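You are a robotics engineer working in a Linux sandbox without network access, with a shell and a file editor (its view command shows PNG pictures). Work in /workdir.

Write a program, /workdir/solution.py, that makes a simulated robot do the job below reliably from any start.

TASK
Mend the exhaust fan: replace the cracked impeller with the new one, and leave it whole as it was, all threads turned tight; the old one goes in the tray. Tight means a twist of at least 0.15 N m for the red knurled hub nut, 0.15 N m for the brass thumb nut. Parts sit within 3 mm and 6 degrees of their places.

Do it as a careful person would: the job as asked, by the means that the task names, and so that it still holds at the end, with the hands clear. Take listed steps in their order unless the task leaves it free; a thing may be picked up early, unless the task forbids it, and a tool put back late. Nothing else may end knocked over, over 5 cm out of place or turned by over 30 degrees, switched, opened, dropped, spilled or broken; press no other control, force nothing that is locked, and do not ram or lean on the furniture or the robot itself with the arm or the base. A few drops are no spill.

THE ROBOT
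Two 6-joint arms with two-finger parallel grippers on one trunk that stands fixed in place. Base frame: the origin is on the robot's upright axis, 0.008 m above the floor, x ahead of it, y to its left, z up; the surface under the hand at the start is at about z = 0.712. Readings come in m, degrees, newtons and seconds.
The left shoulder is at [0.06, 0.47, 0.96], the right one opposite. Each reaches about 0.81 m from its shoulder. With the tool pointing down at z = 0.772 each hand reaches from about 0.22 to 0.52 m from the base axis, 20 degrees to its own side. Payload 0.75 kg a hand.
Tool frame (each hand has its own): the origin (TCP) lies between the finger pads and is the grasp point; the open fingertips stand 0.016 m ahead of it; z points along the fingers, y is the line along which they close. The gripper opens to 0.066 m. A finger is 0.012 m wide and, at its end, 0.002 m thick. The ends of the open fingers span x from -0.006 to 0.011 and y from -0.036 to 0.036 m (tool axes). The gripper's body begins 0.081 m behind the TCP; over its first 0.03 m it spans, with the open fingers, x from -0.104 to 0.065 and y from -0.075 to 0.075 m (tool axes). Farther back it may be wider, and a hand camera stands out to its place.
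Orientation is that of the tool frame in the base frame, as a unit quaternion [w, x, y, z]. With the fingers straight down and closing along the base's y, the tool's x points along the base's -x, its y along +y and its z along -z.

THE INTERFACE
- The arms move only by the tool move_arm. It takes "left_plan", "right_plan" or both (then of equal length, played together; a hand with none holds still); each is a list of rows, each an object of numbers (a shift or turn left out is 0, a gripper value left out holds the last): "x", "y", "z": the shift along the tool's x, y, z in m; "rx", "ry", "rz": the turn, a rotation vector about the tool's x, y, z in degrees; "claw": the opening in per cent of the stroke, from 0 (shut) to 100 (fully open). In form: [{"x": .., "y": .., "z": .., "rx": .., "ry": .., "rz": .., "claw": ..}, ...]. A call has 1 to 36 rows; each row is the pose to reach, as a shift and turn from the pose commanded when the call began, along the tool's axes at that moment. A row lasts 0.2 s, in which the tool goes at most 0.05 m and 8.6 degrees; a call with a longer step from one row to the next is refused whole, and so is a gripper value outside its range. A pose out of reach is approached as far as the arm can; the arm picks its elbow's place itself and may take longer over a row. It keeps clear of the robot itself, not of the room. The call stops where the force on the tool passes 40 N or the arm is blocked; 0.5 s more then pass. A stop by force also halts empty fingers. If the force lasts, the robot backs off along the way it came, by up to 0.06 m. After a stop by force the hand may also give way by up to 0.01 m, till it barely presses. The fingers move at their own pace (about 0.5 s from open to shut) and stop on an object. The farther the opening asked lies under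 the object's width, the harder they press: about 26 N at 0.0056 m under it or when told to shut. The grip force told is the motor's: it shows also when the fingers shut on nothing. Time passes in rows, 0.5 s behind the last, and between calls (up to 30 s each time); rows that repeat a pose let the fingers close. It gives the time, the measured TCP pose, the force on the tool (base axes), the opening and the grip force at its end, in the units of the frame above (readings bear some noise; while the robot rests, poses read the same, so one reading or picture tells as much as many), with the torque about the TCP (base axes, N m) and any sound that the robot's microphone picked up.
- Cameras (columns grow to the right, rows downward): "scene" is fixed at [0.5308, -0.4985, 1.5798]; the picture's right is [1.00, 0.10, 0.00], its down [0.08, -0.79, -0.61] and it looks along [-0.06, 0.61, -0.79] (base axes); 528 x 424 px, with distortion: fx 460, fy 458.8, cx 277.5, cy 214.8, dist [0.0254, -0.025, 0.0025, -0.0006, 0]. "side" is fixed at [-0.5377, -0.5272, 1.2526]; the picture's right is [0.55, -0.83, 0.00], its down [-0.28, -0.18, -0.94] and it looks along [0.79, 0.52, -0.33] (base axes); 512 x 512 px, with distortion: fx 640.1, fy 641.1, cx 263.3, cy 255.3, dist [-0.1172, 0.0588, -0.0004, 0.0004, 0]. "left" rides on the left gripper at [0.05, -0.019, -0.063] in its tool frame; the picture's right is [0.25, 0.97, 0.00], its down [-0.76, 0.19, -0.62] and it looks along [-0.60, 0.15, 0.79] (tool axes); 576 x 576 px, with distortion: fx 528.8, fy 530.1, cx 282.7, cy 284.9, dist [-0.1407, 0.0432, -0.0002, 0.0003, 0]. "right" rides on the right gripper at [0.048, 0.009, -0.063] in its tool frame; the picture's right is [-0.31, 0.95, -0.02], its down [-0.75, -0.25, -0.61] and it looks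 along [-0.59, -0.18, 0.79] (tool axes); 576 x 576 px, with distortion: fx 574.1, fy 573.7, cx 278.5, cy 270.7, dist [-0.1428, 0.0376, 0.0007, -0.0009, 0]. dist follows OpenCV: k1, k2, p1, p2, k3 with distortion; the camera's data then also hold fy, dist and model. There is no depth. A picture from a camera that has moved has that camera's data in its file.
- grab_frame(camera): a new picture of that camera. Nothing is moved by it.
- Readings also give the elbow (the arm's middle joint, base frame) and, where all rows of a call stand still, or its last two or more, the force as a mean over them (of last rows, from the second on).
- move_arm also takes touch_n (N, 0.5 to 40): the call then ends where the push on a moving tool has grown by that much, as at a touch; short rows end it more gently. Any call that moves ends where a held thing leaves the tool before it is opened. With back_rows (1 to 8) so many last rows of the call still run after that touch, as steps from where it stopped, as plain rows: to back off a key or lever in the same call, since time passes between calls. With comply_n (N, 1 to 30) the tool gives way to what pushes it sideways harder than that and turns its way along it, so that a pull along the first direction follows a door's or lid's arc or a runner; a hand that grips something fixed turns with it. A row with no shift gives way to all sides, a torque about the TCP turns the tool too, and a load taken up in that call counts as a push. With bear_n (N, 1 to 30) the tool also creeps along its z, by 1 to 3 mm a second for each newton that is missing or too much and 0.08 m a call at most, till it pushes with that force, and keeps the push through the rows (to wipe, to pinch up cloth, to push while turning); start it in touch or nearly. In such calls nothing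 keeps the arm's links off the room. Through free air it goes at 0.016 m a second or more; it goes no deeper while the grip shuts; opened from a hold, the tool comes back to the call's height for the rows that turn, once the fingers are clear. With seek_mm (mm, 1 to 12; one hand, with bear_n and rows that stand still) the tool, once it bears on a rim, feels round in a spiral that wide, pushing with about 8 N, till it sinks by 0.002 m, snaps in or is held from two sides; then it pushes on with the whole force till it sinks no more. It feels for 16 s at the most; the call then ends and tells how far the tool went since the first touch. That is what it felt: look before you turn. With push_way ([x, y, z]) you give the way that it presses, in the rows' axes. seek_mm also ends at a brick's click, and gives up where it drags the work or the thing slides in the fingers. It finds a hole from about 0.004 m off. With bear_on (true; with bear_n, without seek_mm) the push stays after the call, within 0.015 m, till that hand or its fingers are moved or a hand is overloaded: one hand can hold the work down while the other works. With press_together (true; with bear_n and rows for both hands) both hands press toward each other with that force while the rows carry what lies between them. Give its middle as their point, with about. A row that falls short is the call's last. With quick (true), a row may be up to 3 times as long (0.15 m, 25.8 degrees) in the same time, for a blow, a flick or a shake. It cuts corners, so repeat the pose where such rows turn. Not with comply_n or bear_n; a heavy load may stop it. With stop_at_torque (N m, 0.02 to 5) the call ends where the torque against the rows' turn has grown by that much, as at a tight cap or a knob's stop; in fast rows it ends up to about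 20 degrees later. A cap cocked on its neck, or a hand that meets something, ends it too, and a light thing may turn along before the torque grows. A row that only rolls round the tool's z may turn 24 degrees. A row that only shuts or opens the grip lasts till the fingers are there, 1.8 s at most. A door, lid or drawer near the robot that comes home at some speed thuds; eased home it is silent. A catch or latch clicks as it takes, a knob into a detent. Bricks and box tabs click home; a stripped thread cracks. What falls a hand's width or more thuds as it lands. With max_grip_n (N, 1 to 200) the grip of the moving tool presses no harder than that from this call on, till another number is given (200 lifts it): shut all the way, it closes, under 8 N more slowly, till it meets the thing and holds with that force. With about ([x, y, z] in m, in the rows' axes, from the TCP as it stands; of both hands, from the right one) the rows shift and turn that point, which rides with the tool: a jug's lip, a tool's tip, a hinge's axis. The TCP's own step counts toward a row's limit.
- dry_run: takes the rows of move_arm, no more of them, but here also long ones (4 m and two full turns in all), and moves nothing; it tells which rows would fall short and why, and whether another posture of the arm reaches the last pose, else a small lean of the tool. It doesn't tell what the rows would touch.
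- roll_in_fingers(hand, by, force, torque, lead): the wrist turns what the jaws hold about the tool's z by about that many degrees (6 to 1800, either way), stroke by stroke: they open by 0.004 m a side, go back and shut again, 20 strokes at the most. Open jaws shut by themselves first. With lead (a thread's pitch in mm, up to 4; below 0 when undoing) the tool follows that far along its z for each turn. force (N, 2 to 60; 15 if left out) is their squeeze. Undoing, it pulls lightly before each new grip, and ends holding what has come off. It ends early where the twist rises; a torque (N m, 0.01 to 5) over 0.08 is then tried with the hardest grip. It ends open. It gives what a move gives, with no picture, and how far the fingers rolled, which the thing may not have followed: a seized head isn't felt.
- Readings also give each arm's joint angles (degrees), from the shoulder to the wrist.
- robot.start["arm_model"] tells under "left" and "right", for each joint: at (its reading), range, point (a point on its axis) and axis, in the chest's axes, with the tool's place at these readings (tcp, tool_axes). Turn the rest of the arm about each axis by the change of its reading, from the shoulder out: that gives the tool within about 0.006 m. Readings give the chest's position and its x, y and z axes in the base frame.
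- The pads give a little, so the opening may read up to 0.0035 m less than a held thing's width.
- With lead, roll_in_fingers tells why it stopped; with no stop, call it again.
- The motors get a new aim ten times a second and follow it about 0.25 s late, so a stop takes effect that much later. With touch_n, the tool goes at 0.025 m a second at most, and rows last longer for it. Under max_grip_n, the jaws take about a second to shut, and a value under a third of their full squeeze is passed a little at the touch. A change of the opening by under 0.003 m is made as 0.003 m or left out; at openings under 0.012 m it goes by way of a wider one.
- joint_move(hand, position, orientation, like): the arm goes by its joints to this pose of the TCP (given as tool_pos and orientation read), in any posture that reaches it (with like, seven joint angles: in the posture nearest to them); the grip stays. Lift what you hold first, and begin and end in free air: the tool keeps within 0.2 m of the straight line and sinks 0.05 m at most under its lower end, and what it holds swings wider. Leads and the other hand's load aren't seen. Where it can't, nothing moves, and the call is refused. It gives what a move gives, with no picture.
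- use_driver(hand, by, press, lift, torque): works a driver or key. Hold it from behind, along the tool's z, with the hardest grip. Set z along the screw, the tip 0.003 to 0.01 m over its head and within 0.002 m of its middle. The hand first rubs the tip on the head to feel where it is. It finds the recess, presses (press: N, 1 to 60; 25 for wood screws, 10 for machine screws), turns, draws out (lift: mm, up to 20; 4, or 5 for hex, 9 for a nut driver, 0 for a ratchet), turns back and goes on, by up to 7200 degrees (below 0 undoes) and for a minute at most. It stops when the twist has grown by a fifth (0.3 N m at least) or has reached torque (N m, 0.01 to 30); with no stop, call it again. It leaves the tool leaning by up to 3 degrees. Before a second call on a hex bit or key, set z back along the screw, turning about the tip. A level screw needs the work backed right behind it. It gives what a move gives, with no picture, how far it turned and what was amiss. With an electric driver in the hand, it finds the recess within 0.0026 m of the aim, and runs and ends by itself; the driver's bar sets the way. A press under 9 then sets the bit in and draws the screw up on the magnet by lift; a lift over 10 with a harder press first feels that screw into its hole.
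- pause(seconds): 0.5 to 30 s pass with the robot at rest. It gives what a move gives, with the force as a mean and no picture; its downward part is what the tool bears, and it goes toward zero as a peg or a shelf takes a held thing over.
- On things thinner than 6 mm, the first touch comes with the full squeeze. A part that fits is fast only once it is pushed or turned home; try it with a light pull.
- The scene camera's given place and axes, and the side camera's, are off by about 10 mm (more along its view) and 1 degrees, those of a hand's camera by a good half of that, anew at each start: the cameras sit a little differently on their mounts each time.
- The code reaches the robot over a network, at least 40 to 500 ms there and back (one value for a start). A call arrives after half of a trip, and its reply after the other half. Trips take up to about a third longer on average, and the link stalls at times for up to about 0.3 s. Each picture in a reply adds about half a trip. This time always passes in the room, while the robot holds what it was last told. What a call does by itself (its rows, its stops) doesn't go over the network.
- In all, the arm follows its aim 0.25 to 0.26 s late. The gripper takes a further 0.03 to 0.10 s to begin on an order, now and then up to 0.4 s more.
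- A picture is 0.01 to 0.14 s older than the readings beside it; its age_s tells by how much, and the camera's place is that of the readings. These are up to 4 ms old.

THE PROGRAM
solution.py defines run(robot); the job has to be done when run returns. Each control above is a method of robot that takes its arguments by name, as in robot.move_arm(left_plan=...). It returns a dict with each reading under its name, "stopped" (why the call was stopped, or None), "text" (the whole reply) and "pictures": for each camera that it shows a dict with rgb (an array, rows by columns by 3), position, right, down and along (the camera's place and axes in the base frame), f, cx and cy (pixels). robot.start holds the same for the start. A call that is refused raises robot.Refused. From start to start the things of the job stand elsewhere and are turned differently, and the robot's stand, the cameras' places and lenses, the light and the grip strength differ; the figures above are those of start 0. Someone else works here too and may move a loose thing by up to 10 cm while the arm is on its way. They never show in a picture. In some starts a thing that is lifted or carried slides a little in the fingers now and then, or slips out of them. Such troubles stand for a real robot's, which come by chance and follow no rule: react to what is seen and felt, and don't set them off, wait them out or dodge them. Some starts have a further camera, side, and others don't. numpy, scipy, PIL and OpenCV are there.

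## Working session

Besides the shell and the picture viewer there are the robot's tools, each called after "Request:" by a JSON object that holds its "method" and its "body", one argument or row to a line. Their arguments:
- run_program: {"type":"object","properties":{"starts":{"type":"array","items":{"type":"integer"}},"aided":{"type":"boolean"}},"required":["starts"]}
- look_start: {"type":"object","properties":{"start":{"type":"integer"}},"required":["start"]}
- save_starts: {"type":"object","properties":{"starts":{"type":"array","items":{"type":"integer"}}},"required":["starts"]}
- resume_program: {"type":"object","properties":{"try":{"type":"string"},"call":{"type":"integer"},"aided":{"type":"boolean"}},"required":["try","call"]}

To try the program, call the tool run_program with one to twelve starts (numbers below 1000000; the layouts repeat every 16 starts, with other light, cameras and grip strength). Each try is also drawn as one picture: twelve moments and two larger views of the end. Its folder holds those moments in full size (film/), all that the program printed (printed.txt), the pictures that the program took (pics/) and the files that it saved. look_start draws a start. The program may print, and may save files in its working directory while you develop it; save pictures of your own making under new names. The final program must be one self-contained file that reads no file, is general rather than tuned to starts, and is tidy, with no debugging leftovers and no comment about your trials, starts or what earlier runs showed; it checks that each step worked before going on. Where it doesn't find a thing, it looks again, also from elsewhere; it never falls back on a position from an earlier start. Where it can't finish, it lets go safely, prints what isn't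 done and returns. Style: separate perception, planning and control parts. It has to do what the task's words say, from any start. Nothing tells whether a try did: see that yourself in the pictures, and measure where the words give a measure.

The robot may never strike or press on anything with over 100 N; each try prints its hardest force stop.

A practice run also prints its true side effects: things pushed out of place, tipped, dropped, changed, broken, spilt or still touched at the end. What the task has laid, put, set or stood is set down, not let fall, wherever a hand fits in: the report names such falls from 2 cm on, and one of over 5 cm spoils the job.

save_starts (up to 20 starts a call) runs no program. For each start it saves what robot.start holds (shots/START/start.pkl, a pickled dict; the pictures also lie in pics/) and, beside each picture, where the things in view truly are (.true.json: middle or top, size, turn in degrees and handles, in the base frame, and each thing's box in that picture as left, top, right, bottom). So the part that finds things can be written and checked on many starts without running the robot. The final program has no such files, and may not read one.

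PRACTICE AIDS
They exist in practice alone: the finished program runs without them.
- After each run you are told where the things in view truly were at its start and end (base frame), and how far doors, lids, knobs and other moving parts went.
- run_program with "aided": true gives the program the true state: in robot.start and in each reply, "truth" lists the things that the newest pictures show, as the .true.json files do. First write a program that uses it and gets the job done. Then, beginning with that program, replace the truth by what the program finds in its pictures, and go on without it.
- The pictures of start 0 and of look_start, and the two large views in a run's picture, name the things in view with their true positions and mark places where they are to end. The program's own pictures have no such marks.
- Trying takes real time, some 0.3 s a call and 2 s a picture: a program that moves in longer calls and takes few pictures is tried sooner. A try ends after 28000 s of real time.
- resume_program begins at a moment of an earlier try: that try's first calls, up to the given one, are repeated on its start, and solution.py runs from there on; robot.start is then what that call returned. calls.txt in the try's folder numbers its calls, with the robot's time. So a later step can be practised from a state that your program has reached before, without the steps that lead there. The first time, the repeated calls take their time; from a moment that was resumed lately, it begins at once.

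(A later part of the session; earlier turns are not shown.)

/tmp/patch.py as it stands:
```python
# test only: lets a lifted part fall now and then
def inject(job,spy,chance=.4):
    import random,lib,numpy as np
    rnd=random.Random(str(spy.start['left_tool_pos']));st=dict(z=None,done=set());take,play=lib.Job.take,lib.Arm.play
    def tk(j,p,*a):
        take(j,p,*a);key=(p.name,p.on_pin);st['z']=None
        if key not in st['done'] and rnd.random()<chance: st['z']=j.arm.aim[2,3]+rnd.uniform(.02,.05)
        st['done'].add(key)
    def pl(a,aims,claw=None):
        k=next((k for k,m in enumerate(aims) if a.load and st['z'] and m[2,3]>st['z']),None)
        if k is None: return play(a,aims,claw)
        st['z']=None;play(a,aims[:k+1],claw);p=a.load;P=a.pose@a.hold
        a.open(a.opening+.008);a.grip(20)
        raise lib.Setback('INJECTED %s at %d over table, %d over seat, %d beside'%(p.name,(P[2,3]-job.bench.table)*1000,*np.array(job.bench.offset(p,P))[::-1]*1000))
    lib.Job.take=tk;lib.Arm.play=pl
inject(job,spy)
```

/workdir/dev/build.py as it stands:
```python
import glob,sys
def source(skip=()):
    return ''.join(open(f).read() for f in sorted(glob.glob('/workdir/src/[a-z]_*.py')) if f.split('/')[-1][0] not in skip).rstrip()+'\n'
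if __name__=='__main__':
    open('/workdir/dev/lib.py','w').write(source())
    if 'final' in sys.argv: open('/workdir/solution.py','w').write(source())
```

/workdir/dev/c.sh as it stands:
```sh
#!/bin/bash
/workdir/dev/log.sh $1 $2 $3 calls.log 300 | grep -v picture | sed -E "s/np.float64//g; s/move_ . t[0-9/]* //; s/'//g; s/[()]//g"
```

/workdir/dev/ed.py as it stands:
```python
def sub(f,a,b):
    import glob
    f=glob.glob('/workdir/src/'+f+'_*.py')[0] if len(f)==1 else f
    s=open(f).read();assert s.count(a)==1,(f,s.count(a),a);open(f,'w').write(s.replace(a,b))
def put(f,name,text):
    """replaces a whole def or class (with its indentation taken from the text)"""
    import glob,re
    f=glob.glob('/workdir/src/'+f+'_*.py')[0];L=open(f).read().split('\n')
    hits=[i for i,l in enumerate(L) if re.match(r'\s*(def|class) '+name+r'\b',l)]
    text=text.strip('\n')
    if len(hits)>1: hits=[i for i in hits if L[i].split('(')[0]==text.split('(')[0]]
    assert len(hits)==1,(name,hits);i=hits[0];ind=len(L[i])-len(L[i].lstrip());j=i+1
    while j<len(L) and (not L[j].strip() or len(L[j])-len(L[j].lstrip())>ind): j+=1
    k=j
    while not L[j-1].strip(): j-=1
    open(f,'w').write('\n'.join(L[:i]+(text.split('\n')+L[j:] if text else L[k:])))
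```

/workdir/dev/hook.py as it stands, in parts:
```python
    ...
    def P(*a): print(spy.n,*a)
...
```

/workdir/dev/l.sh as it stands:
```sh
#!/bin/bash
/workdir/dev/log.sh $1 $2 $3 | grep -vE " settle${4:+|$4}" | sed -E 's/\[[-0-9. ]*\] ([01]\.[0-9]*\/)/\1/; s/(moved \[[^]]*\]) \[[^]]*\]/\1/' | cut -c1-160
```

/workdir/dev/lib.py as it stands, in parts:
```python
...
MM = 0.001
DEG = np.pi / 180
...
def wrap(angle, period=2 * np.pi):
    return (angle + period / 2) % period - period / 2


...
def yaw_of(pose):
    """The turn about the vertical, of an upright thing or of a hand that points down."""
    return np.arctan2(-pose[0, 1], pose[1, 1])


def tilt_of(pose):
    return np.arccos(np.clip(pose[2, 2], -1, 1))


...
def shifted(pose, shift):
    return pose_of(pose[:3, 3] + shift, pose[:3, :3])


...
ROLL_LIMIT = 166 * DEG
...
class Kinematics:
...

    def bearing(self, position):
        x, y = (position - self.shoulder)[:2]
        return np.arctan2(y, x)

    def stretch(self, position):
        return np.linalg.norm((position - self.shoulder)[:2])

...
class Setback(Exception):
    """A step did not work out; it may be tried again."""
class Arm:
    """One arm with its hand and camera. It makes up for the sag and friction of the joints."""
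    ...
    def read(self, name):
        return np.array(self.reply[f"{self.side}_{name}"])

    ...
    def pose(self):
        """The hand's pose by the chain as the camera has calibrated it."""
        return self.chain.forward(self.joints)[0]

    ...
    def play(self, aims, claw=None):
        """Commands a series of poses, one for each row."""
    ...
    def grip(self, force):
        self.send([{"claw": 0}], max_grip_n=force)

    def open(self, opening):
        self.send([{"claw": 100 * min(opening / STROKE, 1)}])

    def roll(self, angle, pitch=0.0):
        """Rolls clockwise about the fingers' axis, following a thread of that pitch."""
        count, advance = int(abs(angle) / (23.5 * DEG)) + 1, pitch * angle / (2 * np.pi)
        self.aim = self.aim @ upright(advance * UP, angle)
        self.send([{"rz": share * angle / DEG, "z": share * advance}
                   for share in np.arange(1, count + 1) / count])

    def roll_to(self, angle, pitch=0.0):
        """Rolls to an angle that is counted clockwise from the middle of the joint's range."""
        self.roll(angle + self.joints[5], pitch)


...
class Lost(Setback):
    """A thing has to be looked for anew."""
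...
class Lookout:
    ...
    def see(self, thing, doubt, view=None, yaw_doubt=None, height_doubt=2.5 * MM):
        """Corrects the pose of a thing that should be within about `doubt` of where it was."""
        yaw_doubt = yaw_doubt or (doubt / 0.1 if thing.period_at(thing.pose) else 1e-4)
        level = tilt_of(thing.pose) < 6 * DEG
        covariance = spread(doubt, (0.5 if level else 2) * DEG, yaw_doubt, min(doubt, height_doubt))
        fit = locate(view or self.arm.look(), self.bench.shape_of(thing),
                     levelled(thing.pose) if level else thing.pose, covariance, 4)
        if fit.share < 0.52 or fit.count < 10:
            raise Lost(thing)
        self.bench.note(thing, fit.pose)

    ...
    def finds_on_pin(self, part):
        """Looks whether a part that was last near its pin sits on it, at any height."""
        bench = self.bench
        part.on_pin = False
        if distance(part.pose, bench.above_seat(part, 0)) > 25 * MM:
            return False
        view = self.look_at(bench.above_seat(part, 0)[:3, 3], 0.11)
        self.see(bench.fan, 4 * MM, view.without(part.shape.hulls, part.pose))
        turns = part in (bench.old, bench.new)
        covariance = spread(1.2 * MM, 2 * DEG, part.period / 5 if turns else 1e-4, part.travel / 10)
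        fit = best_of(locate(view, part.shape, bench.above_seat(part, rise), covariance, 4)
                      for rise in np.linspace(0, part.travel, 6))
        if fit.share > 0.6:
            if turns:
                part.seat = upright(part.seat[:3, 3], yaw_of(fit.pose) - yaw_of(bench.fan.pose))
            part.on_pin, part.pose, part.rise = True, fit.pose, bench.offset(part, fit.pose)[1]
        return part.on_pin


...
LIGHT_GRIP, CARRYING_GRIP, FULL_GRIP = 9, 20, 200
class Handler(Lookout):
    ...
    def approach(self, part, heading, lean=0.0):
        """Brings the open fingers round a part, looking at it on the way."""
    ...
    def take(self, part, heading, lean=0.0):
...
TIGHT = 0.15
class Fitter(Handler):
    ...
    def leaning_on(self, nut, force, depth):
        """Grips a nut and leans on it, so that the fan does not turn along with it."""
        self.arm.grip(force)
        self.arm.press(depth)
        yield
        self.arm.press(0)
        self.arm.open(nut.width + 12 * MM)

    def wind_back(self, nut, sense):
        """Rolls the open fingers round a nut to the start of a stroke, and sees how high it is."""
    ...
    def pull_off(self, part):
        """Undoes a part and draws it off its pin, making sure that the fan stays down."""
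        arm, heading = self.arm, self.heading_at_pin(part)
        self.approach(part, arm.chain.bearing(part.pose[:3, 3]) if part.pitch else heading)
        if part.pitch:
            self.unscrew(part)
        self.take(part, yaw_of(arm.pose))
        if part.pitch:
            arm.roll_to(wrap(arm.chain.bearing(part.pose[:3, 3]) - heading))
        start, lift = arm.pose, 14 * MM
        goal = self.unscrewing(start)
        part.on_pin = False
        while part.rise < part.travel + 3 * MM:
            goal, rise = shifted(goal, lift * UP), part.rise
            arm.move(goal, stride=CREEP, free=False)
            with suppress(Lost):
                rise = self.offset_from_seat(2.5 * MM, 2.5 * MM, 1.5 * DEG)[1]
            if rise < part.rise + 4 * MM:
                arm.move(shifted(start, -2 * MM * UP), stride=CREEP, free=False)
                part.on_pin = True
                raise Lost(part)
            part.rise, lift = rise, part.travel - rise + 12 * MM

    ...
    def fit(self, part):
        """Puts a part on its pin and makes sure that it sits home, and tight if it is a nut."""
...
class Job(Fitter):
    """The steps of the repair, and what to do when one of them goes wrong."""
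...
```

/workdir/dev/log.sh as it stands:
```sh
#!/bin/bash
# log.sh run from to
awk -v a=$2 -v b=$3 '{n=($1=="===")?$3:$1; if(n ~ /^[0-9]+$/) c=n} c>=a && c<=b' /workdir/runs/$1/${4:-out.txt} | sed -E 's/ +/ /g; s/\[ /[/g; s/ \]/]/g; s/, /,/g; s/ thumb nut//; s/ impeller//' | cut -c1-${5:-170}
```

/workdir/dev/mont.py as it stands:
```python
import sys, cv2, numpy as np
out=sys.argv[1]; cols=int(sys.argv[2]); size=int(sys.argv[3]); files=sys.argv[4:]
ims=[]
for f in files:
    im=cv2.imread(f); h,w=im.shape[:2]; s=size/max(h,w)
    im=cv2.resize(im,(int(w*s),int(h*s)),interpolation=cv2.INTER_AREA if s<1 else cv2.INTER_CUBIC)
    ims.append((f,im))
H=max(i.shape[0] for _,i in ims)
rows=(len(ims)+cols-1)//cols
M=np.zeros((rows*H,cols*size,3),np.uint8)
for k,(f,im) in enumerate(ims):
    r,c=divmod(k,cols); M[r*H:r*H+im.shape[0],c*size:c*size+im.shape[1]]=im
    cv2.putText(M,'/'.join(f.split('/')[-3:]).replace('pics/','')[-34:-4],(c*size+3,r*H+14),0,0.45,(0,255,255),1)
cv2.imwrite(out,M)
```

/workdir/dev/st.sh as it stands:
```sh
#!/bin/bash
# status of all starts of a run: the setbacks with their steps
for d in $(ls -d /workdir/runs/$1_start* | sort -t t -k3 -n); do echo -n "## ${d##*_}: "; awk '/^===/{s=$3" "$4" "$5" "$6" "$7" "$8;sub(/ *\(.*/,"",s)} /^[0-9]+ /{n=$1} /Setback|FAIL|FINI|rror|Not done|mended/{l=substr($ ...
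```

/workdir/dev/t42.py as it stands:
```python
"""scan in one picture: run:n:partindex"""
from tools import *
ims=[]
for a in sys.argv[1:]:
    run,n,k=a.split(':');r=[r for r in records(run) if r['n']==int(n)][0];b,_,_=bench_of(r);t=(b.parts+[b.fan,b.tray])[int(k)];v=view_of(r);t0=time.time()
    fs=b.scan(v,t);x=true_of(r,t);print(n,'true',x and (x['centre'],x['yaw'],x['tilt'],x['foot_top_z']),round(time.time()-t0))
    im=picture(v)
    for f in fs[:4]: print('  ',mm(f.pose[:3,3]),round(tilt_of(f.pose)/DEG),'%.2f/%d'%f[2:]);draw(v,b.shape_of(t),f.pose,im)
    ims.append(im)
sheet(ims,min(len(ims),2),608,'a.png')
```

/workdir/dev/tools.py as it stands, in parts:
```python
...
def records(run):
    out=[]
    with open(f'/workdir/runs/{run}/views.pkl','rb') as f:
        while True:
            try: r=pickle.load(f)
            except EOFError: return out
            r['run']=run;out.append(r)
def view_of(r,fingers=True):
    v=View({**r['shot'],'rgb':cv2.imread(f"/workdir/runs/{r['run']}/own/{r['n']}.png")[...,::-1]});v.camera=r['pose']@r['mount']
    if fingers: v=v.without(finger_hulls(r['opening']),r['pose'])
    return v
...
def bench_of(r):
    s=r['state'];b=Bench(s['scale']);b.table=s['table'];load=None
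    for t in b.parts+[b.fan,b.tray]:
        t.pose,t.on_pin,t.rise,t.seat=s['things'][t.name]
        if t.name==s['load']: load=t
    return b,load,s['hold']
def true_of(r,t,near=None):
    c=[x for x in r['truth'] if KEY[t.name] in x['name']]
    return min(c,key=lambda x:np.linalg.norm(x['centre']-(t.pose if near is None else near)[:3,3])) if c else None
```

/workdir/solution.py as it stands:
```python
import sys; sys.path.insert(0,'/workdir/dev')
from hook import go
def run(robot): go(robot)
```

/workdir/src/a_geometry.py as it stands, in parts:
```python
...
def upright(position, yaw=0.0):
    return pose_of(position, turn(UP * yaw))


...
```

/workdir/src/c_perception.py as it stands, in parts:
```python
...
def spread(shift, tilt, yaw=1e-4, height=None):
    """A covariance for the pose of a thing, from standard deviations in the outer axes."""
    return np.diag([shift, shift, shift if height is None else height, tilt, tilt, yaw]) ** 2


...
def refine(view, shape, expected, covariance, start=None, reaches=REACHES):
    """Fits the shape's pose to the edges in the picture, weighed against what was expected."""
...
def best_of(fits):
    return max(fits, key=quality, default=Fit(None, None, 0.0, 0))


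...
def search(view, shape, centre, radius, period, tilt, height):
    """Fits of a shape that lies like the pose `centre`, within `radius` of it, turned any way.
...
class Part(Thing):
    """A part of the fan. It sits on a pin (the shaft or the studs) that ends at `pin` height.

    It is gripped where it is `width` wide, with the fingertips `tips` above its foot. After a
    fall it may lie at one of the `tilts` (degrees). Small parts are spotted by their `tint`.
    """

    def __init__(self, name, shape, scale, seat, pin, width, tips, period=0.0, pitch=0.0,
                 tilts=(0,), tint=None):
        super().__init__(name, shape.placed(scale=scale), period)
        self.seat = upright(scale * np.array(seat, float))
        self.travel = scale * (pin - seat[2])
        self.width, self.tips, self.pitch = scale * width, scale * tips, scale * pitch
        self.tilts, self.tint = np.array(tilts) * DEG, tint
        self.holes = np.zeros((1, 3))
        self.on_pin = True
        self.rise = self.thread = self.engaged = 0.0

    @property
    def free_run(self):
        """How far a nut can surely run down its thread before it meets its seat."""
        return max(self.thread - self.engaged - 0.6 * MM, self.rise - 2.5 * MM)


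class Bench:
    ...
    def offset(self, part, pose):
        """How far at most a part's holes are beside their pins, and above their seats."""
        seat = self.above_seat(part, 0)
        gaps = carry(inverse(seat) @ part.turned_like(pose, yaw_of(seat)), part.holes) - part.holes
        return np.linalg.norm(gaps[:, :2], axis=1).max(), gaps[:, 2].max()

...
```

```bash
cd /workdir && cat > dev/t55.py <<'E'
import glob,re,sys
for d in sorted(sum([glob.glob('/workdir/runs/%s*_start*'%p) for p in sys.argv[1:]],[])):
    O=open(d+'/out.txt').read().split('=== STEP');s=d.split('/')[-1].replace('_start',':').ljust(8)
    for st in O:
        if ' nut' not in st.split('\n')[0]: continue
        y=[int(x) for x in re.findall(r'see fan .* y(-?\d+) t',st)];F=[float(x) for x in re.findall(r'press \[ *\S+ +\S+ +([-\d.]+)',st)]
        if y and F: s+=' | %3d F%2.0f'%(y[-1]-y[0],F[0] if 'take off' in st[:30] else F[-1])
    print(s)
E
python dev/t55.py 032 033 034; python dev/mont.py v/a.png 3 400 runs/034_start75/own/{228,230,250}.png runs/034_start69/own/200.png runs/034_start79/own/34[0-5].png
```

```text
032:101  |   1 F11 |  -1 F 6 |   1 F 6 |   0 F 7 |  -1 F 6 |   1 F10
032:109  |   6 F12 |  -3 F 5 |   6 F 8 |  -3 F 7 |  -2 F 4 |  -3 F13
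032:33   |   0 F12 |   0 F 5 |   0 F 7 |   0 F 7 |   0 F 3 |   0 F10
032:34   |   2 F 7 |   0 F 2 |   0 F 5 |   0 F 6 |   1 F 6 |   1 F 6
032:35   |   0 F 6 |   0 F 4 |   1 F 5 |  -1 F 5 |   1 F 4 |   0 F 9
032:36   |   1 F 6 |  -2 F 6 |   1 F 8 |   0 F 6 |  -3 F 4 |   1 F 4
032:38   |   0 F16 |   0 F 6 |   0 F10 |   0 F12 |   0 F 7 |   1 F14
032:41   |   0 F10 |   0 F 7 |   1 F 7 |   0 F 7 |  -1 F 8
032:42   |   2 F 9 |   0 F 6 |   1 F 7 |  -1 F 5 |   2 F 3 |   0 F11
032:43   |   0 F13 |   0 F 6 |   1 F 9 |   0 F10 |  -1 F 5 |   1 F15
032:44   |   0 F15 |   0 F 5 |   0 F 6 |   0 F 7 |  -1 F 6 |  -2 F15
032:46   |   1 F 6 |   1 F11 |   1 F 7 |  -1 F 6 |  -1 F 3 |   1 F 9
033:48   |   1 F 7 |   1 F 5 |   1 F 5
033:49   |   0 F12 |   0 F11 |   0 F 6 |   0 F 5 |   0 F 5 |   1 F13
033:50   |   2 F10 |  -1 F11 |  34 F 6 |  -1 F 6 |   0 F 4 |  -2 F10
033:51   |   1 F 9 |   0 F10 |   0 F 7 |   0 F 7 |  -1 F 5 |   1 F 6
033:53   |   1 F 8 |   1 F 7 |   1 F 8
033:54   |   0 F17 |   0 F 8 |   1 F13 |  -1 F11
033:55   |   0 F13 |   0 F 4 |   1 F 8 |   0 F 9 |   5 F 6 |  -3 F11
033:57   |   1 F12 |   0 F 6 |   0 F 7 |   1 F 6 |  -1 F 6 |  -1 F11
033:58   |   1 F12 |   0 F 8 |   1 F 6 |   0 F 5 |  -1 F 5 |   0 F11
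033:60   |   0 F14 |   0 F 6 |   0 F11
033:61   |  -1 F 9 |   0 F 6 |   1 F 9
033:63   |   0 F 8 |   3 F 4 |   0 F 6 |   0 F 4 |  -1 F 2 |   1 F 7
034:48   |   1 F 8 |   0 F 7 |   1 F 5 |  -2 F 5 |  -1 F 8 |   1 F10
034:54   |  -1 F17 |   0 F 6 |   0 F10 |  -1 F 6 |   0 F 6 |  -1 F18
034:60   |   0 F13 |   0 F 4 |   1 F11 |  -1 F11 |   1 F 8 |  -1 F13
034:61   |  -1 F12 |   0 F 7 |   2 F 9 |   0 F 8 |   1 F 7 |   0 F13
034:65   |   0 F 9 |  -3 F10 |   1 F 7 |   0 F 4 |   0 F 6 |   1 F13
034:68   |   1 F 7 |   0 F 5 |   0 F 5 |   0 F 6 |   0 F 7 |   0 F10
034:69   |  -1 F 9 |   0 F 5 |  28 F 6 |   0 F 6
034:72   |   0 F 9 |  -5 F11 |   2 F 7 |  -1 F 6 |   0 F 3 |  -1 F11
034:73   |   1 F 9 |   0 F 6 |   0 F 6 |   0 F 9 |   0 F 2 |   0 F10
034:75   |  -1 F12 |   1 F 6
034:78   |   1 F 6 |   1 F 5 |   0 F 9 |   0 F 4 |   0 F 1 |   1 F 7
034:79   |   0 F 8 |   0 F10 |   1 F 5
```

View /workdir/v/a.png

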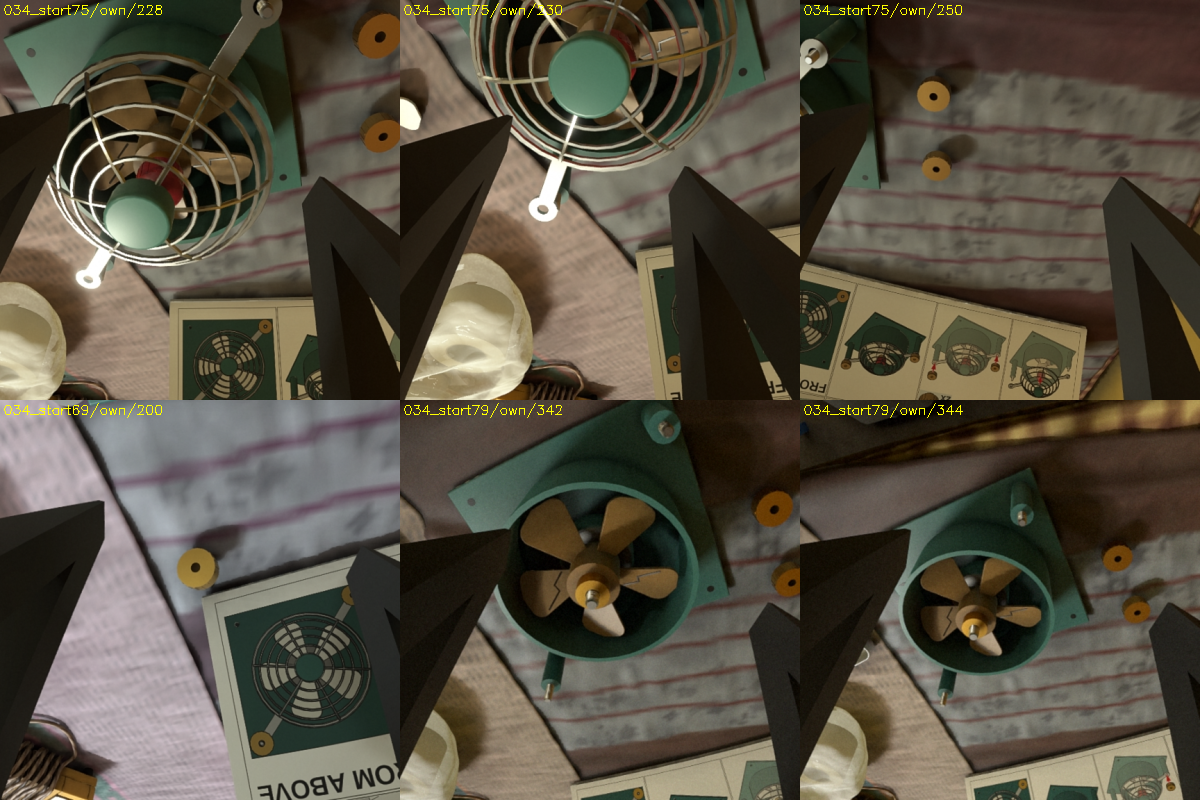

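```bash
cd /workdir && for d in runs/03[234]_*; do grep -h "'rz': -35.0" $d/calls.log | sed -E 's/.*Tz ([-0-9.]+).*/\1/' | tr '\n' ' '; echo -n "| "; done; echo; grep "see fan" runs/033_start50/out.txt | awk '{y=$(NF-1); if(y!=p)printf "%s:%s ",$1,y; p=y}'; echo; dev/l.sh 033_start50 353 395 | cut -c1-100; dev/c.sh 033_start50 361 370 | cut -c1-130
```

```text
| | | | | | | | | | | | | | | | | | | | | | | | | | | | | | | | | | | | 
79:y-106 161:y-104 248:y-105 341:y-104 374:y-78 393:y-71 772:y-72 1078:y-74 1091:y-98 
353 see fan [1.7 -0.7 0.] 0.89/280 T[459,209,726] y-104 t0
353 on pin hub nut [-0.6 0.3 2.3] 0.89/89 6.9
353 pull_off l hub nut
353 approach l hub nut -33
355 see fan [0.1 -0.1 -0.] 0.83/210 T[459,209,726] y-104 t0
357 see hub nut [0.1 0.1 -0.1] 0.84/87 T[459,209,800] y16 t0 rise 6.81
359 see hub nut [0.2 0. -0.3] 0.86/81 T[459,209,800] y16 t0 rise 6.52
359 unscrew l hub nut
361 see hub nut [-1.6 -0.4 -0.1] 0.81/77 T[459,209,800] y16 t0 rise 6.38
364 press [-2.5 2.4 5.3]
Setback: stopped in row 7 (left hand): the held thing left the tool; the commanded pose is now the m
369 withdraw l
371 moved [1.8 -2.3 11.6] F [0.1 -1.3 -0.2]
372 pull_off l hub nut
372 approach l hub nut -33
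374 see fan [11.3 -14.1 -0.1] 0.80/220 T[469,194,726] y-78 t0
376 see hub nut [0.3 0. 0.4] 0.91/93 T[469,194,800] y43 t0 rise 6.81
378 see hub nut [0.3 0.1 -0.3] 0.82/79 T[469,194,800] y43 t0 rise 6.51
378 unscrew l hub nut
380 see hub nut [-1.9 -0.1 -0.2] 0.84/81 T[469,194,800] y43 t0 rise 6.35
383 press [-1.8 1.6 7.4]
Setback: stopped in row 8 (left hand): the held thing left the tool; the commanded pose is now the m
388 withdraw l
390 moved [0.7 -1.5 7.5] F [1.3 -1.5 -1.3]
391 pull_off l hub nut
391 approach l hub nut -34
393 see fan [-17.5 8.3 -6.2] 0.26/55 T[447,204,726] y-71 t0
Setback: the fan is not where it was.
393 withdraw l
362 6 {x: -1.9,rz: -1.0} [457.8 209.9 817.9] j7 -165.2 F [-0.1,0.9,-1.3] Tz -0.02 w 39.3 0.1 
363 1 {claw: 0} {max_grip_n: 200} [457.7 209.8 817.9] j7 -165.2 F [-0.26,0.56,-0.09] Tz 0.01 w 22.7 33.2 
364 3 {x: -4.3,y: -1.7,z: 13.7,ry: -1.6} [457.8 209.9 817.8] j7 -165.1 F [-2.5,2.4,5.3] Tz 0.01 w 22.7 33.4 
365 2 {rz: -35.0} [457.4 209.4 817.4] j7 -132.2 F [-0.9,1.9,6.6] Tz -0.57 w 22.3 33.2 
366 2 {x: 2.0,y: 3.4,z: -13.4,rx: -1.3,ry: 1.1,rz: 2.2} [457.6 209. 817.4] j7 -132.2 F [-0.1,-0.1,3.0] Tz -0.06 w 22.3 32.8 
367 1 {claw: 56.0} [457.4 209.2 817.4] j7 -132.2 F [-0.27,0.17,-0.12] Tz 0.0 w 37.2 0.0 
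368 1 {claw: 0} {max_grip_n: 9} [457.2 209.3 817.4] j7 -132.4 F [-0.08,-0.35,0.01] Tz -0.06 w 22.7 8.9 
369 13 {rz: -298.2} [455.1 208.4 817.1] j7 3.8 F [0.0,-0.6,-0.4] Tz -0.01 w 2.1 0.1 [stopped in row 7 left hand: the held thing le
370 1 {claw: 66.7} [454.7 209.3 816.9] j7 3.8 F [-0.2,0.17,-0.07] Tz -0.01 w 44.1 0.1 
```

```bash
cd /workdir && for d in runs/03[234]_*; do grep -h "'rz': [a-z0-9.(]*-35.0" $d/calls.log | sed -E 's/^([0-9]+) .*Tz ([-0-9.]+).*/\1 \2/' | awk -v d=${d##*/} '$2<-0.09{printf "%s@%s:%s ",d,$1,$2}'; done; echo; dev/l.sh 033_start50 400 436 | cut -c1-90; dev/c.sh 033_start50 409 418 | cut -c1-130;  dev/l.sh 034_start72 240 312 | grep -vE "withdraw|pull_off|approach|moved"| cut -c1-90
```

```text
032_start44@71:-0.1 033_start50@365:-0.57 033_start63@232:-0.21 033_start63@254:-0.33 034_start65@198:-0.16 034_start72@254:-0.38 034_start72@272:-0.39 
400 scan fan [447 205 729] t0 0.90/400 T[447,204,726] y-71 t0
400 pull_off l hub nut
400 approach l hub nut -34
402 see fan [1.2 0.2 -0.1] 0.86/249 T[447,204,726] y-71 t0
404 see hub nut [-0.1 0. 0.2] 0.87/90 T[447,204,800] y40 t0 rise 6.60
406 see hub nut [0.2 -0.2 -0.3] 0.86/82 T[447,204,800] y40 t0 rise 6.32
406 unscrew l hub nut
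408 see hub nut [-1.7 0. -0.1] 0.85/80 T[447,204,800] y40 t0 rise 6.20
414 press [-2.2 2.4 6.3]
423 see hub nut [-1.1 0.6 0.3] 0.83/77 T[446,204,800] y20 t0 rise 6.46
428 see hub nut [-0.1 -0. -0.2] 0.87/81 T[445,204,800] y-9 t0 rise 6.23
428 take l hub nut 163
432 moved [-1.8 1.1 -1.5] F [-1.6 1.3 -1.1]
433 held [-0.3 -0.5 -0.1] 0.88/52 w23.3 F[-1.6 1.3 -1.1] T[443,206,812] y-43 t1
433 see fan [-0.8 1.2 0.1] 0.88/134 T[445,205,726] y-71 t0
433 offset [2.3 19.] travel 9.2
433 set_down l [412.5 382.5 730.5]
409 6 {x: -2.4} [446.7 204. 815.5] j7 -165.6 F [2.8,-2.4,0.1] Tz -0.02 w 39.1 0.0 
410 6 {z: 1.0} [445.4 204.6 814.7] j7 -165.6 F [0.9,-0.7,-0.6] Tz -0.03 w 39.1 0.0 
411 6 {z: -1.7} [444.4 204.9 814.] j7 -165.4 F [0.7,-0.9,-1.3] Tz 0.0 w 39.1 0.1 
412 6 {} [444.7 205.1 814.] j7 -165.3 F [2.1,-1.0,-0.4] Tz 0.0 w 39.1 0.1 
413 1 {claw: 0} {max_grip_n: 200} [444.5 205.1 814.] j7 -165.3 F [0.79,0.13,-0.71] Tz 0.06 w 22.9 33.2 
414 3 {x: -4.6,y: -1.4,z: 14.1,ry: -1.7} [444.5 205.2 813.9] j7 -165.3 F [-2.2,2.4,6.3] Tz -0.03 w 22.9 33.2 
415 2 {rz: -35.0} [444.2 204.4 814.] j7 -130.8 F [-0.5,-1.4,5.4] Tz -0.03 w 22.9 33.5 
416 2 {x: 1.8,y: 3.4,z: -12.1,rx: -1.2,ry: 1.0} [444.3 204.3 813.9] j7 -130.5 F [2.8,-1.2,1.6] Tz 0.01 w 22.9 33.3 
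417 1 {claw: 56.0} [444.3 204.3 813.9] j7 -130.8 F [2.29,-1.37,-0.09] Tz -0.02 w 36.7 0.0 
418 1 {claw: 0} {max_grip_n: 9} [444.3 204.3 813.9] j7 -130.8 F [2.14,-1.05,-0.14] Tz 0.01 w 23.5 4.9 
241 see fan [-0.1 0.2 0.2] 0.78/182 T[418,172,725] y-71 t0
241 on pin far [-1.6 1.1 -3.1] 0.97/76 5.6
243 see fan [-0.9 -0. 0.7] 0.91/116 T[418,172,725] y-71 t0
245 see far [1.3 -1.1 -0.6] 0.94/72 T[502,131,791] y-61 t0 rise 5.04
247 see far [0.3 -0. -0.5] 0.99/76 T[502,131,791] y-61 t0 rise 4.54
247 unscrew l far
249 see far [-0.7 0.2 0.4] 0.95/73 T[502,131,791] y-61 t0 rise 4.92
253 press [1.1 -0.6 6.7]
Setback: stopped in row 5 (left hand): the held thing left the tool; the commanded pose is
263 see fan [3.4 -4.5 0.8] 0.93/129 T[423,166,725] y-74 t0
265 see far [0.4 -0.4 0.1] 0.91/70 T[504,120,791] y-63 t0 rise 5.06
267 see far [0.5 -0.7 -0.6] 0.88/68 T[504,120,791] y-63 t0 rise 4.48
267 unscrew l far
269 see far [-0.2 0.5 0.6] 1.00/77 T[504,120,791] y-63 t0 rise 5.04
271 press [-9.5 7.5 5.7]
Setback: stopped in row 5 (left hand): the held thing left the tool; the commanded pose is
281 see fan [5. -7.8 0.1] 0.88/136 T[428,157,725] y-78 t0
283 see far [-2. 2. -0.4] 0.92/70 T[507,107,791] y-84 t0 rise 4.61
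285 see far [1.7 -1.6 -0.2] 0.86/66 T[507,107,791] y-84 t0 rise 4.40
285 unscrew l far
288 see far [-0.2 -0.1 -0.2] 0.93/68 T[507,107,791] y-84 t0 rise 4.23
293 press [5.7 -4.5 11.]
301 see far [-1.2 2.6 0.] 0.92/71 T[506,109,791] y-121 t0 rise 4.27
309 see far [0.6 -1.3 6.4] 0.25/19 T[515,-3,717] y110 t47 rise 4.27
Setback: the far is not where it was.
312 find l far
```

```bash
cd /workdir && python - <<'E'
import sys;sys.path.insert(0,'dev')
from ed import *
sub('c','''        self.rise = self.thread = self.engaged = 0.0
''','''        self.rise = self.thread = 0.0
        self.engaged = self.travel
''')
sub('c','''    @property
    def free_run(self):''','''    @property
    def screwed_on(self):
        return 0 < 0.3 * self.pitch < self.engaged

    @property
    def free_run(self):''')
sub('d','''    def bearing(self, position):''','''    def give(self, pose):
        """How far the hand gives way to each newton from below."""
        return 3.1 * MM * self.stretch(pose[:3, 3]) ** 2

    def bearing(self, position):''')
put('f','unscrew','''    def loosens(self, nut, push):
        """Gives a nut a first turn while leaning on it; tells whether it resists no more."""
        arm = self.arm
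        with self.leaning_on(nut, FULL_GRIP, push * arm.chain.give(arm.pose)):
            arm.roll(-25 * DEG)
            return arm.twist > -TIGHT

    def unscrew(self, nut):
        """Turns a nut off, stroke by stroke, until it climbs no more, and notes how far."""
        arm, rises = self.arm, [self.wind_back(nut, -1)]
        if not any(self.loosens(nut, push) for push in (16, 24)):
            raise Lost(self.bench.fan, f"turns along with the {nut.name}")
        while len(rises) < 3 or rises[-1] - rises[-3] > 0.9 * nut.pitch:
            arm.grip(LIGHT_GRIP)
            arm.roll_to(-ROLL_LIMIT, nut.pitch)
            arm.open(nut.width + 12 * MM)
            rises.append(self.wind_back(nut, -1))
        seated = rises[0] if rises[0] < 1.5 * MM else 0
        nut.thread = max(np.mean(rises[-2:]) - seated, nut.thread)
        if nut.thread < 2.5 * nut.pitch:
            raise Setback(f"the {nut.name} does not come loose")
        nut.engaged = 0.0
''')
sub('f','''        self.approach(part, arm.chain.bearing(part.pose[:3, 3]) if part.pitch else heading)
        if part.pitch:
            self.unscrew(part)
        self.take(part, yaw_of(arm.pose))
        if part.pitch:
            arm.roll_to(wrap(arm.chain.bearing(part.pose[:3, 3]) - heading))
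''','''        bearing = arm.chain.bearing(part.pose[:3, 3])
        if part.screwed_on:
            self.approach(part, bearing)
            self.unscrew(part)
            self.take(part, yaw_of(arm.pose))
            arm.roll_to(wrap(bearing - heading))
        else:
            self.approach(part, heading)
            self.take(part, yaw_of(arm.pose))
''')
sub('f','''                part.on_pin = True
                raise Lost(part)''','''                part.on_pin, part.engaged = True, part.travel
                raise Lost(part, "does not come off its pin")''')
sub('f','''        level = tilt_of(thing.pose) < 6 * DEG
''','''        level = tilt_of(thing.pose) < 6 * DEG and (
            thing.on_pin or thing.pose[2, 3] < self.bench.table + 25 * MM)
''')
sub('f','''        if fit.share > 0.6:
            if turns:''','''        rise = bench.offset(part, fit.pose)[1]
        if fit.share > 0.6 and (part is not bench.guard or rise < 3 * MM):
            if turns:''')
sub('f','''True, fit.pose, bench.offset(part, fit.pose)[1]''','''True, fit.pose, rise''')
E
python dev/build.py
cat > dev/inject2.py <<'E'
# test only: drops named parts once, at a given height over where they were taken
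def inject(job,spy,plan):
    import lib,numpy as np
    st=dict(z=None);take,play=lib.Job.take,lib.Arm.play
    def tk(j,p,*a):
        take(j,p,*a);st['z']=None
        if plan.get(p.name): h,st['side']=plan[p.name].pop(0);st['z']=j.arm.aim[2,3]+h
    def pl(a,aims,claw=None):
        k=next((k for k,m in enumerate(aims) if a.load and st['z'] and m[2,3]>st['z']),None)
        if k is None: return play(a,aims,claw)
        st['z']=None;play(a,aims[:k]+[lib.shifted(aims[k],st['side'])],claw);p=a.load;P=a.pose@a.hold
        a.open(a.opening+.008);a.grip(20)
        raise lib.Setback('INJECTED %s at %d over table, %d over seat, %d beside'%(p.name,(P[2,3]-job.bench.table)*1000,*np.array(job.bench.offset(p,P))[::-1]*1000))
    lib.Job.take=tk;lib.Arm.play=pl
E
(cat dev/inject2.py; echo "inject(job,spy,{'far thumb nut':[(.017,0),(.019,0),(.02,0)],'guard':[(.04,(.003,.004,0))],'hub nut':[(.014,0),(.016,0),(.016,0)]})") > /tmp/patch.py
sed -i "s/go(robot.*)/go(robot,until='collar')/" solution.py; sed -i 's/^def run(robot): go/def run(robot): go/' solution.py; cat solution.py; grep STEP runs/034_start69/out.txt | head -6
```

```text
import sys; sys.path.insert(0,'/workdir/dev')
from hook import go
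def run(robot): go(robot,until='collar')
=== STEP 0 find the things (0s)
=== STEP 40 get the right hand's bearings (316s)
=== STEP 55 bring the fan within reach (358s)
=== STEP 56 take off the near thumb nut (359s)
=== STEP 124 take off the far thumb nut (550s)
=== STEP 201 take off the guard (765s)
```

Request:
{"method": "resume_program", "body": {
  "try": "034_start69",
  "call": 124,
  "aided": true
}}

```text
start 69: the program ran to its end; ended at 1255 s after 390 calls; force stops 0; side effects: none; picture: runs/035_start69/film.png
truly, at the start (base frame, m): new impeller middle [0.439, -0.144, 0.726], turned -39.0 degrees; brass collar middle [0.482, 0.26, 0.776], turned -94.0 degrees; wire guard middle [0.482, 0.26, 0.794], turned -49.0 degrees; red knurled hub nut middle [0.482, 0.26, 0.79], turned -94.0 degrees; brass thumb nut middle [0.419, 0.333, 0.782], turned -94.0 degrees; brass thumb nut middle [0.544, 0.186, 0.782], turned -94.0 degrees; cracked impeller middle [0.481, 0.256, 0.756], turned -94.0 degrees; fan scrap top [0.442, 0.047, 0.715], turned -74.0 degrees; green exhaust fan middle [0.482, 0.26, 0.751], turned -94.0 degrees; tray middle [0.442, 0.047, 0.721], turned -74.0 degrees
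truly, at the end (base frame, m): new impeller middle [0.439, -0.144, 0.726], turned -39.0 degrees; wire guard middle [0.477, 0.256, 0.795], turned -52.0 degrees; red knurled hub nut middle [0.477, 0.255, 0.79], turned -97.0 degrees; brass thumb nut middle [0.458, 0.397, 0.719], turned -166.0 degrees; brass thumb nut middle [0.536, 0.179, 0.782], turned -78.0 degrees; cracked impeller middle [0.477, 0.252, 0.756], turned -97.0 degrees; fan scrap top [0.442, 0.047, 0.715], turned -74.0 degrees; green exhaust fan middle [0.477, 0.255, 0.751], turned -97.0 degrees; lead's lamp holder middle [0.617, -0.354, 0.728], turned 143.0 degrees; lamp holder push bar middle [0.619, -0.356, 0.728], slid to -0.003 (shut -0.003, open 0.003); holder box middle [0.673, -0.461, 0.745], turned -90.0 degrees
truly, parts that move: lamp holder push bar slides from -3 (shut) to 3 (open) mm: -3 at the start, -3 to -3 on the way, -3 at the end
```

```bash
cd /workdir && ls runs | tail -1; dev/st.sh 035
```

```text
035_start69
## start69: 
  [124 take off the far thumb] @131 INJECTED far thumb nut at 63 over table, 0 over seat, 0 beside. @135 stopped in row 8 (left hand): the held thing left the tool; the commanded pose is now  @152 INJECTED far thumb nut at 63 over table, 0 over seat, 0 beside. @158 stopped in row 5 (left hand): the held thing left the tool; the commanded pose is now  @200 the far thumb nut is not where it was.+++ @478 FAILED take off the far thumb nut
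```

```bash
cd /workdir && dev/l.sh 035_start69 152 172 | cut -c1-100; python - <<'E'
import sys;sys.path.insert(0,'dev')
from ed import *
sub('f','''            self.approach(part, heading)
            self.take(part, yaw_of(arm.pose))
''','''            self.approach(part, heading)
            self.take(part, yaw_of(arm.pose))
            part.engaged = part.travel
''')
E
python dev/build.py; cat >> /tmp/patch.py <<'E'
for p in job.bench.parts:
    if p.on_pin: p.engaged=p.travel
E
```

```text
Setback: INJECTED far at 63 over table,0 over seat,0 beside.
156 withdraw l
157 moved [-7.9 6.1 -40.9] F [8.4 -5.2 -11.2]
158 set_down l [421.5 526.5 713.3]
Setback: stopped in row 5 (left hand): the held thing left the tool; the commanded pose is now the m
160 withdraw l
160 let_go l
164 moved [4.5 -2.9 20.4] F [-3.8 2.3 -2.3]
165 find l far
```

Request:
{"method": "resume_program", "body": {
  "try": "034_start69",
  "call": 124,
  "aided": true
}}

```text
start 69: the program ran to its end; ended at 678 s after 206 calls; force stops 0; side effects: none; picture: runs/036_start69/film.png
truly, at the start (base frame, m): new impeller middle [0.439, -0.144, 0.726], turned -39.0 degrees; brass collar middle [0.482, 0.26, 0.776], turned -94.0 degrees; wire guard middle [0.482, 0.26, 0.794], turned -49.0 degrees; red knurled hub nut middle [0.482, 0.26, 0.79], turned -94.0 degrees; brass thumb nut middle [0.419, 0.333, 0.782], turned -94.0 degrees; brass thumb nut middle [0.544, 0.186, 0.782], turned -94.0 degrees; cracked impeller middle [0.481, 0.256, 0.756], turned -94.0 degrees; fan scrap top [0.442, 0.047, 0.715], turned -74.0 degrees; green exhaust fan middle [0.482, 0.26, 0.751], turned -94.0 degrees; tray middle [0.442, 0.047, 0.721], turned -74.0 degrees
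truly, at the end (base frame, m): new impeller middle [0.439, -0.144, 0.726], turned -39.0 degrees; wire guard middle [0.524, 0.482, 0.735], turned 89.0 degrees; red knurled hub nut middle [0.403, 0.447, 0.721], turned -162.0 degrees; brass thumb nut middle [0.427, 0.524, 0.719], turned -138.0 degrees; cracked impeller middle [0.465, 0.263, 0.756], turned -96.0 degrees; fan scrap top [0.442, 0.047, 0.715], turned -74.0 degrees; green exhaust fan middle [0.465, 0.266, 0.751], turned -96.0 degrees; exhaust fan leaflet middle [0.764, 0.415, 0.844], turned -85.0 degrees; tray middle [0.442, 0.047, 0.721], turned -74.0 degrees; lead's lamp holder middle [0.617, -0.354, 0.728], turned 143.0 degrees; lamp holder push bar middle [0.619, -0.356, 0.728], slid to -0.003 (shut -0.003, open 0.003); holder box middle [0.673, -0.461, 0.745], turned -90.0 degrees
truly, parts that move: lamp holder push bar slides from -3 (shut) to 3 (open) mm: -3 at the start, -3 to -3 on the way, -3 at the end
```

```bash
cd /workdir && dev/st.sh 036; grep "see fan" runs/036_start69/out.txt | awk '{y=$(NF-1); if(y!=p)printf "%s:%s ",$1,y; p=y}'; grep press runs/036_start69/out.txt
```

```text
## start69: 
  [124 take off the far thumb] @188 INJECTED far thumb nut at 74 over table, 10 over seat, 0 beside.
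  [204 take off the guard] @214 INJECTED guard at 86 over table, 28 over seat, 2 beside.
  [256 take off the hub nut] @313 INJECTED hub nut at 81 over table, 12 over seat, 0 beside.
126:y-95 206:y-96 136    press [-8.3  5.9 14.1]
267    press [-2.6  1.1 13.6]
```

```bash
cd /workdir && sed -i 's/a.open(a.opening+.008);a.grip(20)/a.open(a.opening+.008);a.move(lib.shifted(a.pose,(0,0,.025)));a.grip(20)/' dev/inject2.py /tmp/patch.py; sed -i "s/'guard':\[(.04,/'guard':[(.034,/" /tmp/patch.py; dev/l.sh 036_start69 214 252 | grep -E "scan|pin|grip|pull|pick" | cut -c1-100; dev/l.sh 035_start69 164 172 | cut -c1-100
```

```text
228 scan guard [477 268 785] t13 0.79/158 T[485,267,769] y-51 t13
230 scan guard [478 268 784] t12 0.74/172 T[485,267,769] y-51 t13
231 grip guard l [-50. 0.]
231 pick_up l guard -50 0
164 moved [4.5 -2.9 20.4] F [-3.8 2.3 -2.3]
165 find l far
```

Request:
{"method": "resume_program", "body": {
  "try": "034_start69",
  "call": 124,
  "aided": true
}}

```text
start 69: the program ran to its end; ended at 3913 s after 718 calls; force stops 0; side effects: none; picture: runs/037_start69/film.png
truly, at the start (base frame, m): new impeller middle [0.439, -0.144, 0.726], turned -39.0 degrees; brass collar middle [0.482, 0.26, 0.776], turned -94.0 degrees; wire guard middle [0.482, 0.26, 0.794], turned -49.0 degrees; red knurled hub nut middle [0.482, 0.26, 0.79], turned -94.0 degrees; brass thumb nut middle [0.419, 0.333, 0.782], turned -94.0 degrees; brass thumb nut middle [0.544, 0.186, 0.782], turned -94.0 degrees; cracked impeller middle [0.481, 0.256, 0.756], turned -94.0 degrees; fan scrap top [0.442, 0.047, 0.715], turned -74.0 degrees; green exhaust fan middle [0.482, 0.26, 0.751], turned -94.0 degrees; tray middle [0.442, 0.047, 0.721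], turned -74.0 degrees
truly, at the end (base frame, m): new impeller middle [0.439, -0.144, 0.726], turned -39.0 degrees; wire guard middle [0.525, 0.28, 0.776], turned -56.0 degrees; red knurled hub nut middle [0.478, 0.26, 0.79], turned -94.0 degrees; brass thumb nut middle [0.528, 0.392, 0.719], turned 58.0 degrees; cracked impeller middle [0.478, 0.257, 0.756], turned -94.0 degrees; fan scrap top [0.442, 0.047, 0.715], turned -74.0 degrees; green exhaust fan middle [0.478, 0.26, 0.751], turned -94.0 degrees; lead's lamp holder middle [0.617, -0.354, 0.728], turned 143.0 degrees; lamp holder push bar middle [0.619, -0.356, 0.728], slid to -0.003 (shut -0.003, open 0.003); holder box middle [0.673, -0.461, 0.745], turned -90.0 degrees
truly, parts that move: lamp holder push bar slides from -3 (shut) to 3 (open) mm: -3 at the start, -3 to -3 on the way, -3 at the end
```

```bash
cd /workdir && dev/st.sh 037; grep "see fan" runs/037_start69/out.txt | awk '{y=$(NF-1); if(y!=p)printf "%s:%s ",$1,y; p=y}'; grep -E "scan|on pin|pull_off|unscrew|pick_up" runs/037_start69/out.txt | sed -E 's/\[[-0-9. ]*\] \[[-0-9. ]*\]//' | cut -c1-100
```

```text
## start69: 
  [124 take off the far thumb] @187 INJECTED far thumb nut at 70 over table, 7 over seat, 0 beside. @210 INJECTED far thumb nut at 73 over table, 10 over seat, 0 beside. @249 INJECTED far thumb nut at 73 over table, 12 over seat, 0 beside.
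  [283 take off the guard] @292 INJECTED guard at 80 over table, 23 over seat, 4 beside. @307 the guard is not where it was.++++++ @757 FAILED take off the guard
126:y-95 273:y-94 124 pull_off l far thumb nut
130 unscrew l far thumb nut
201    on pin far thumb nut  0.97/76 7.0
201 pull_off l far thumb nut
223    on pin far thumb nut  0.99/77 7.8
223 pull_off l far thumb nut
229 unscrew l far thumb nut
263    on pin far thumb nut  0.97/76 6.9
263 pull_off l far thumb nut
283 pull_off l guard
307    scan guard [479 268 785] t13 0.80/144 T[487, 268, 767] y-49 t15
395    scan guard [479 268 786] t12 0.76/137 T[487, 268, 767] y-49 t15
397    scan guard [479 268 784] t13 0.73/169 T[487, 268, 767] y-49 t15
398 pick_up l guard -49 0
```

```bash
cd /workdir && dev/l.sh 037_start69 398 425 | cut -c1-110; cd dev; python t42.py 037_start69:307:2 037_start69:309:2
```

```text
398 grip guard l [-49. 0.]
398 pick_up l guard -49 0
398 approach l guard -49 0
400 see guard [-0.1 -1.1 0.9] 0.79/161 T[487,268,767] y-49 t15
402 see guard [-0.3 -0. 0.2] 0.85/171 T[487,268,767] y-49 t15
404 see guard [0.8 -3.1 -1.] 0.38/68 T[525,280,696] y-56 t46
Setback: the guard is not where it was.
404 withdraw l
407 find l guard
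409 see fan [0.4 0.2 0.2] 0.90/163 T[478,260,711] y-94 t0
Setback: the guard is not where it was.
307 true ([0.487, 0.268, 0.807], -49.0, 15, [0.767, 0.847]) 9
   [479.4 267.9 785.4] 13 0.80/144
309 true ([0.487, 0.268, 0.807], -49.0, 15, [0.767, 0.847]) 7
```

View /workdir/v/a.png

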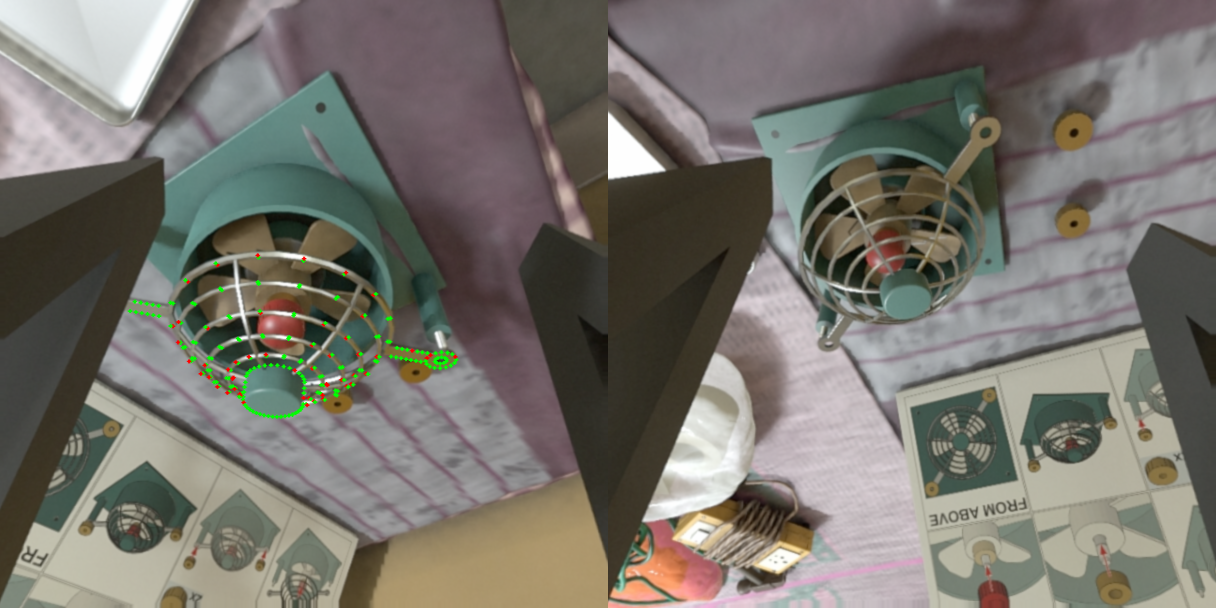

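```bash
cd /workdir && grep -A3 "def on_edge" src/a_geometry.py; grep -n "on_edge" src/*.py; cd dev; cat > t56.py <<'E'
from tools import *
R={r['n']:r for r in records('037_start69')}
for n in(307,309,311,313,395,397,411,413,415):
    r=R[n];b,_,_=bench_of(r);t=b.guard;v=view_of(r);s=''
    for tilt,h in((6,7),(15,10),(30,12)):
        t0=time.time();fs=[]
        for lift in(35,65):
            fs+=search(v,t.shape,upright(np.r_[b.fan.pose[:2,3],b.table+lift*MM]),50*MM,np.pi,tilt*DEG,h*MM)
        f=best_of(fs);g=f
        for k in range(2): g=refine(v,t.shape,g.pose,spread(20*MM,15*DEG,10*DEG))
        s+=' | t%d %.2f/%d > t%d %.2f/%d %.0fs'%(tilt_of(f.pose)/DEG,*f[2:],tilt_of(g.pose)/DEG,*g[2:],time.time()-t0)
    print(n,true_of(r,t)['tilt'],s)
E
python t56.py
```

```text
def on_edge(pose):
    """Whether a thing lies neither upright nor upside down."""
    return np.sin(tilt_of(pose)) > np.sin(15 * DEG)

src/a_geometry.py:72:def on_edge(pose):
src/c_perception.py:369:        return 2 * np.pi if on_edge(pose) else self.period
src/d_planning.py:152:    steps = (np.arctan2(y, x), np.pi) if on_edge(part.pose) else (first, part.period or 30 * DEG)
307 15  | t13 0.75/186 > t14 0.78/194 3s | t14 0.77/192 > t14 0.78/193 3s | t13 0.77/190 > t14 0.78/193 3s
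309 15  | t13 0.73/214 > t13 0.73/216 1s | t13 0.73/215 > t13 0.73/215 1s | t13 0.73/215 > t13 0.73/214 1s
311 15  | t8 0.54/159 > t9 0.54/157 3s | t5 0.51/151 > t7 0.52/154 3s | t5 0.50/149 > t7 0.55/161 3s
313 15  | t1 0.46/135 > t2 0.45/133 3s | t2 0.47/136 > t3 0.51/149 3s | t12 0.49/145 > t16 0.46/139 3s
395 15  | t13 0.64/161 > t14 0.70/174 3s | t13 0.64/161 > t14 0.71/176 3s | t13 0.65/163 > t14 0.71/175 3s
397 15  | t13 0.74/217 > t13 0.72/212 1s | t13 0.73/216 > t13 0.72/213 1s | t13 0.73/214 > t13 0.72/212 1s
411 46  | t4 0.43/119 > t3 0.45/125 3s | t4 0.42/118 > t4 0.42/115 3s | t5 0.43/129 > t5 0.47/141 3s
413 46  | t4 0.44/116 > t4 0.42/111 3s | t4 0.44/116 > t4 0.45/118 3s | t5 0.42/116 > t4 0.36/101 3sTraceback (most recent call last):
  File "/workdir/dev/t56.py", line 4, in <module>
    r=R[n];b,_,_=bench_of(r);t=b.guard;v=view_of(r);s=''
      ~^^^
KeyError: 415
```

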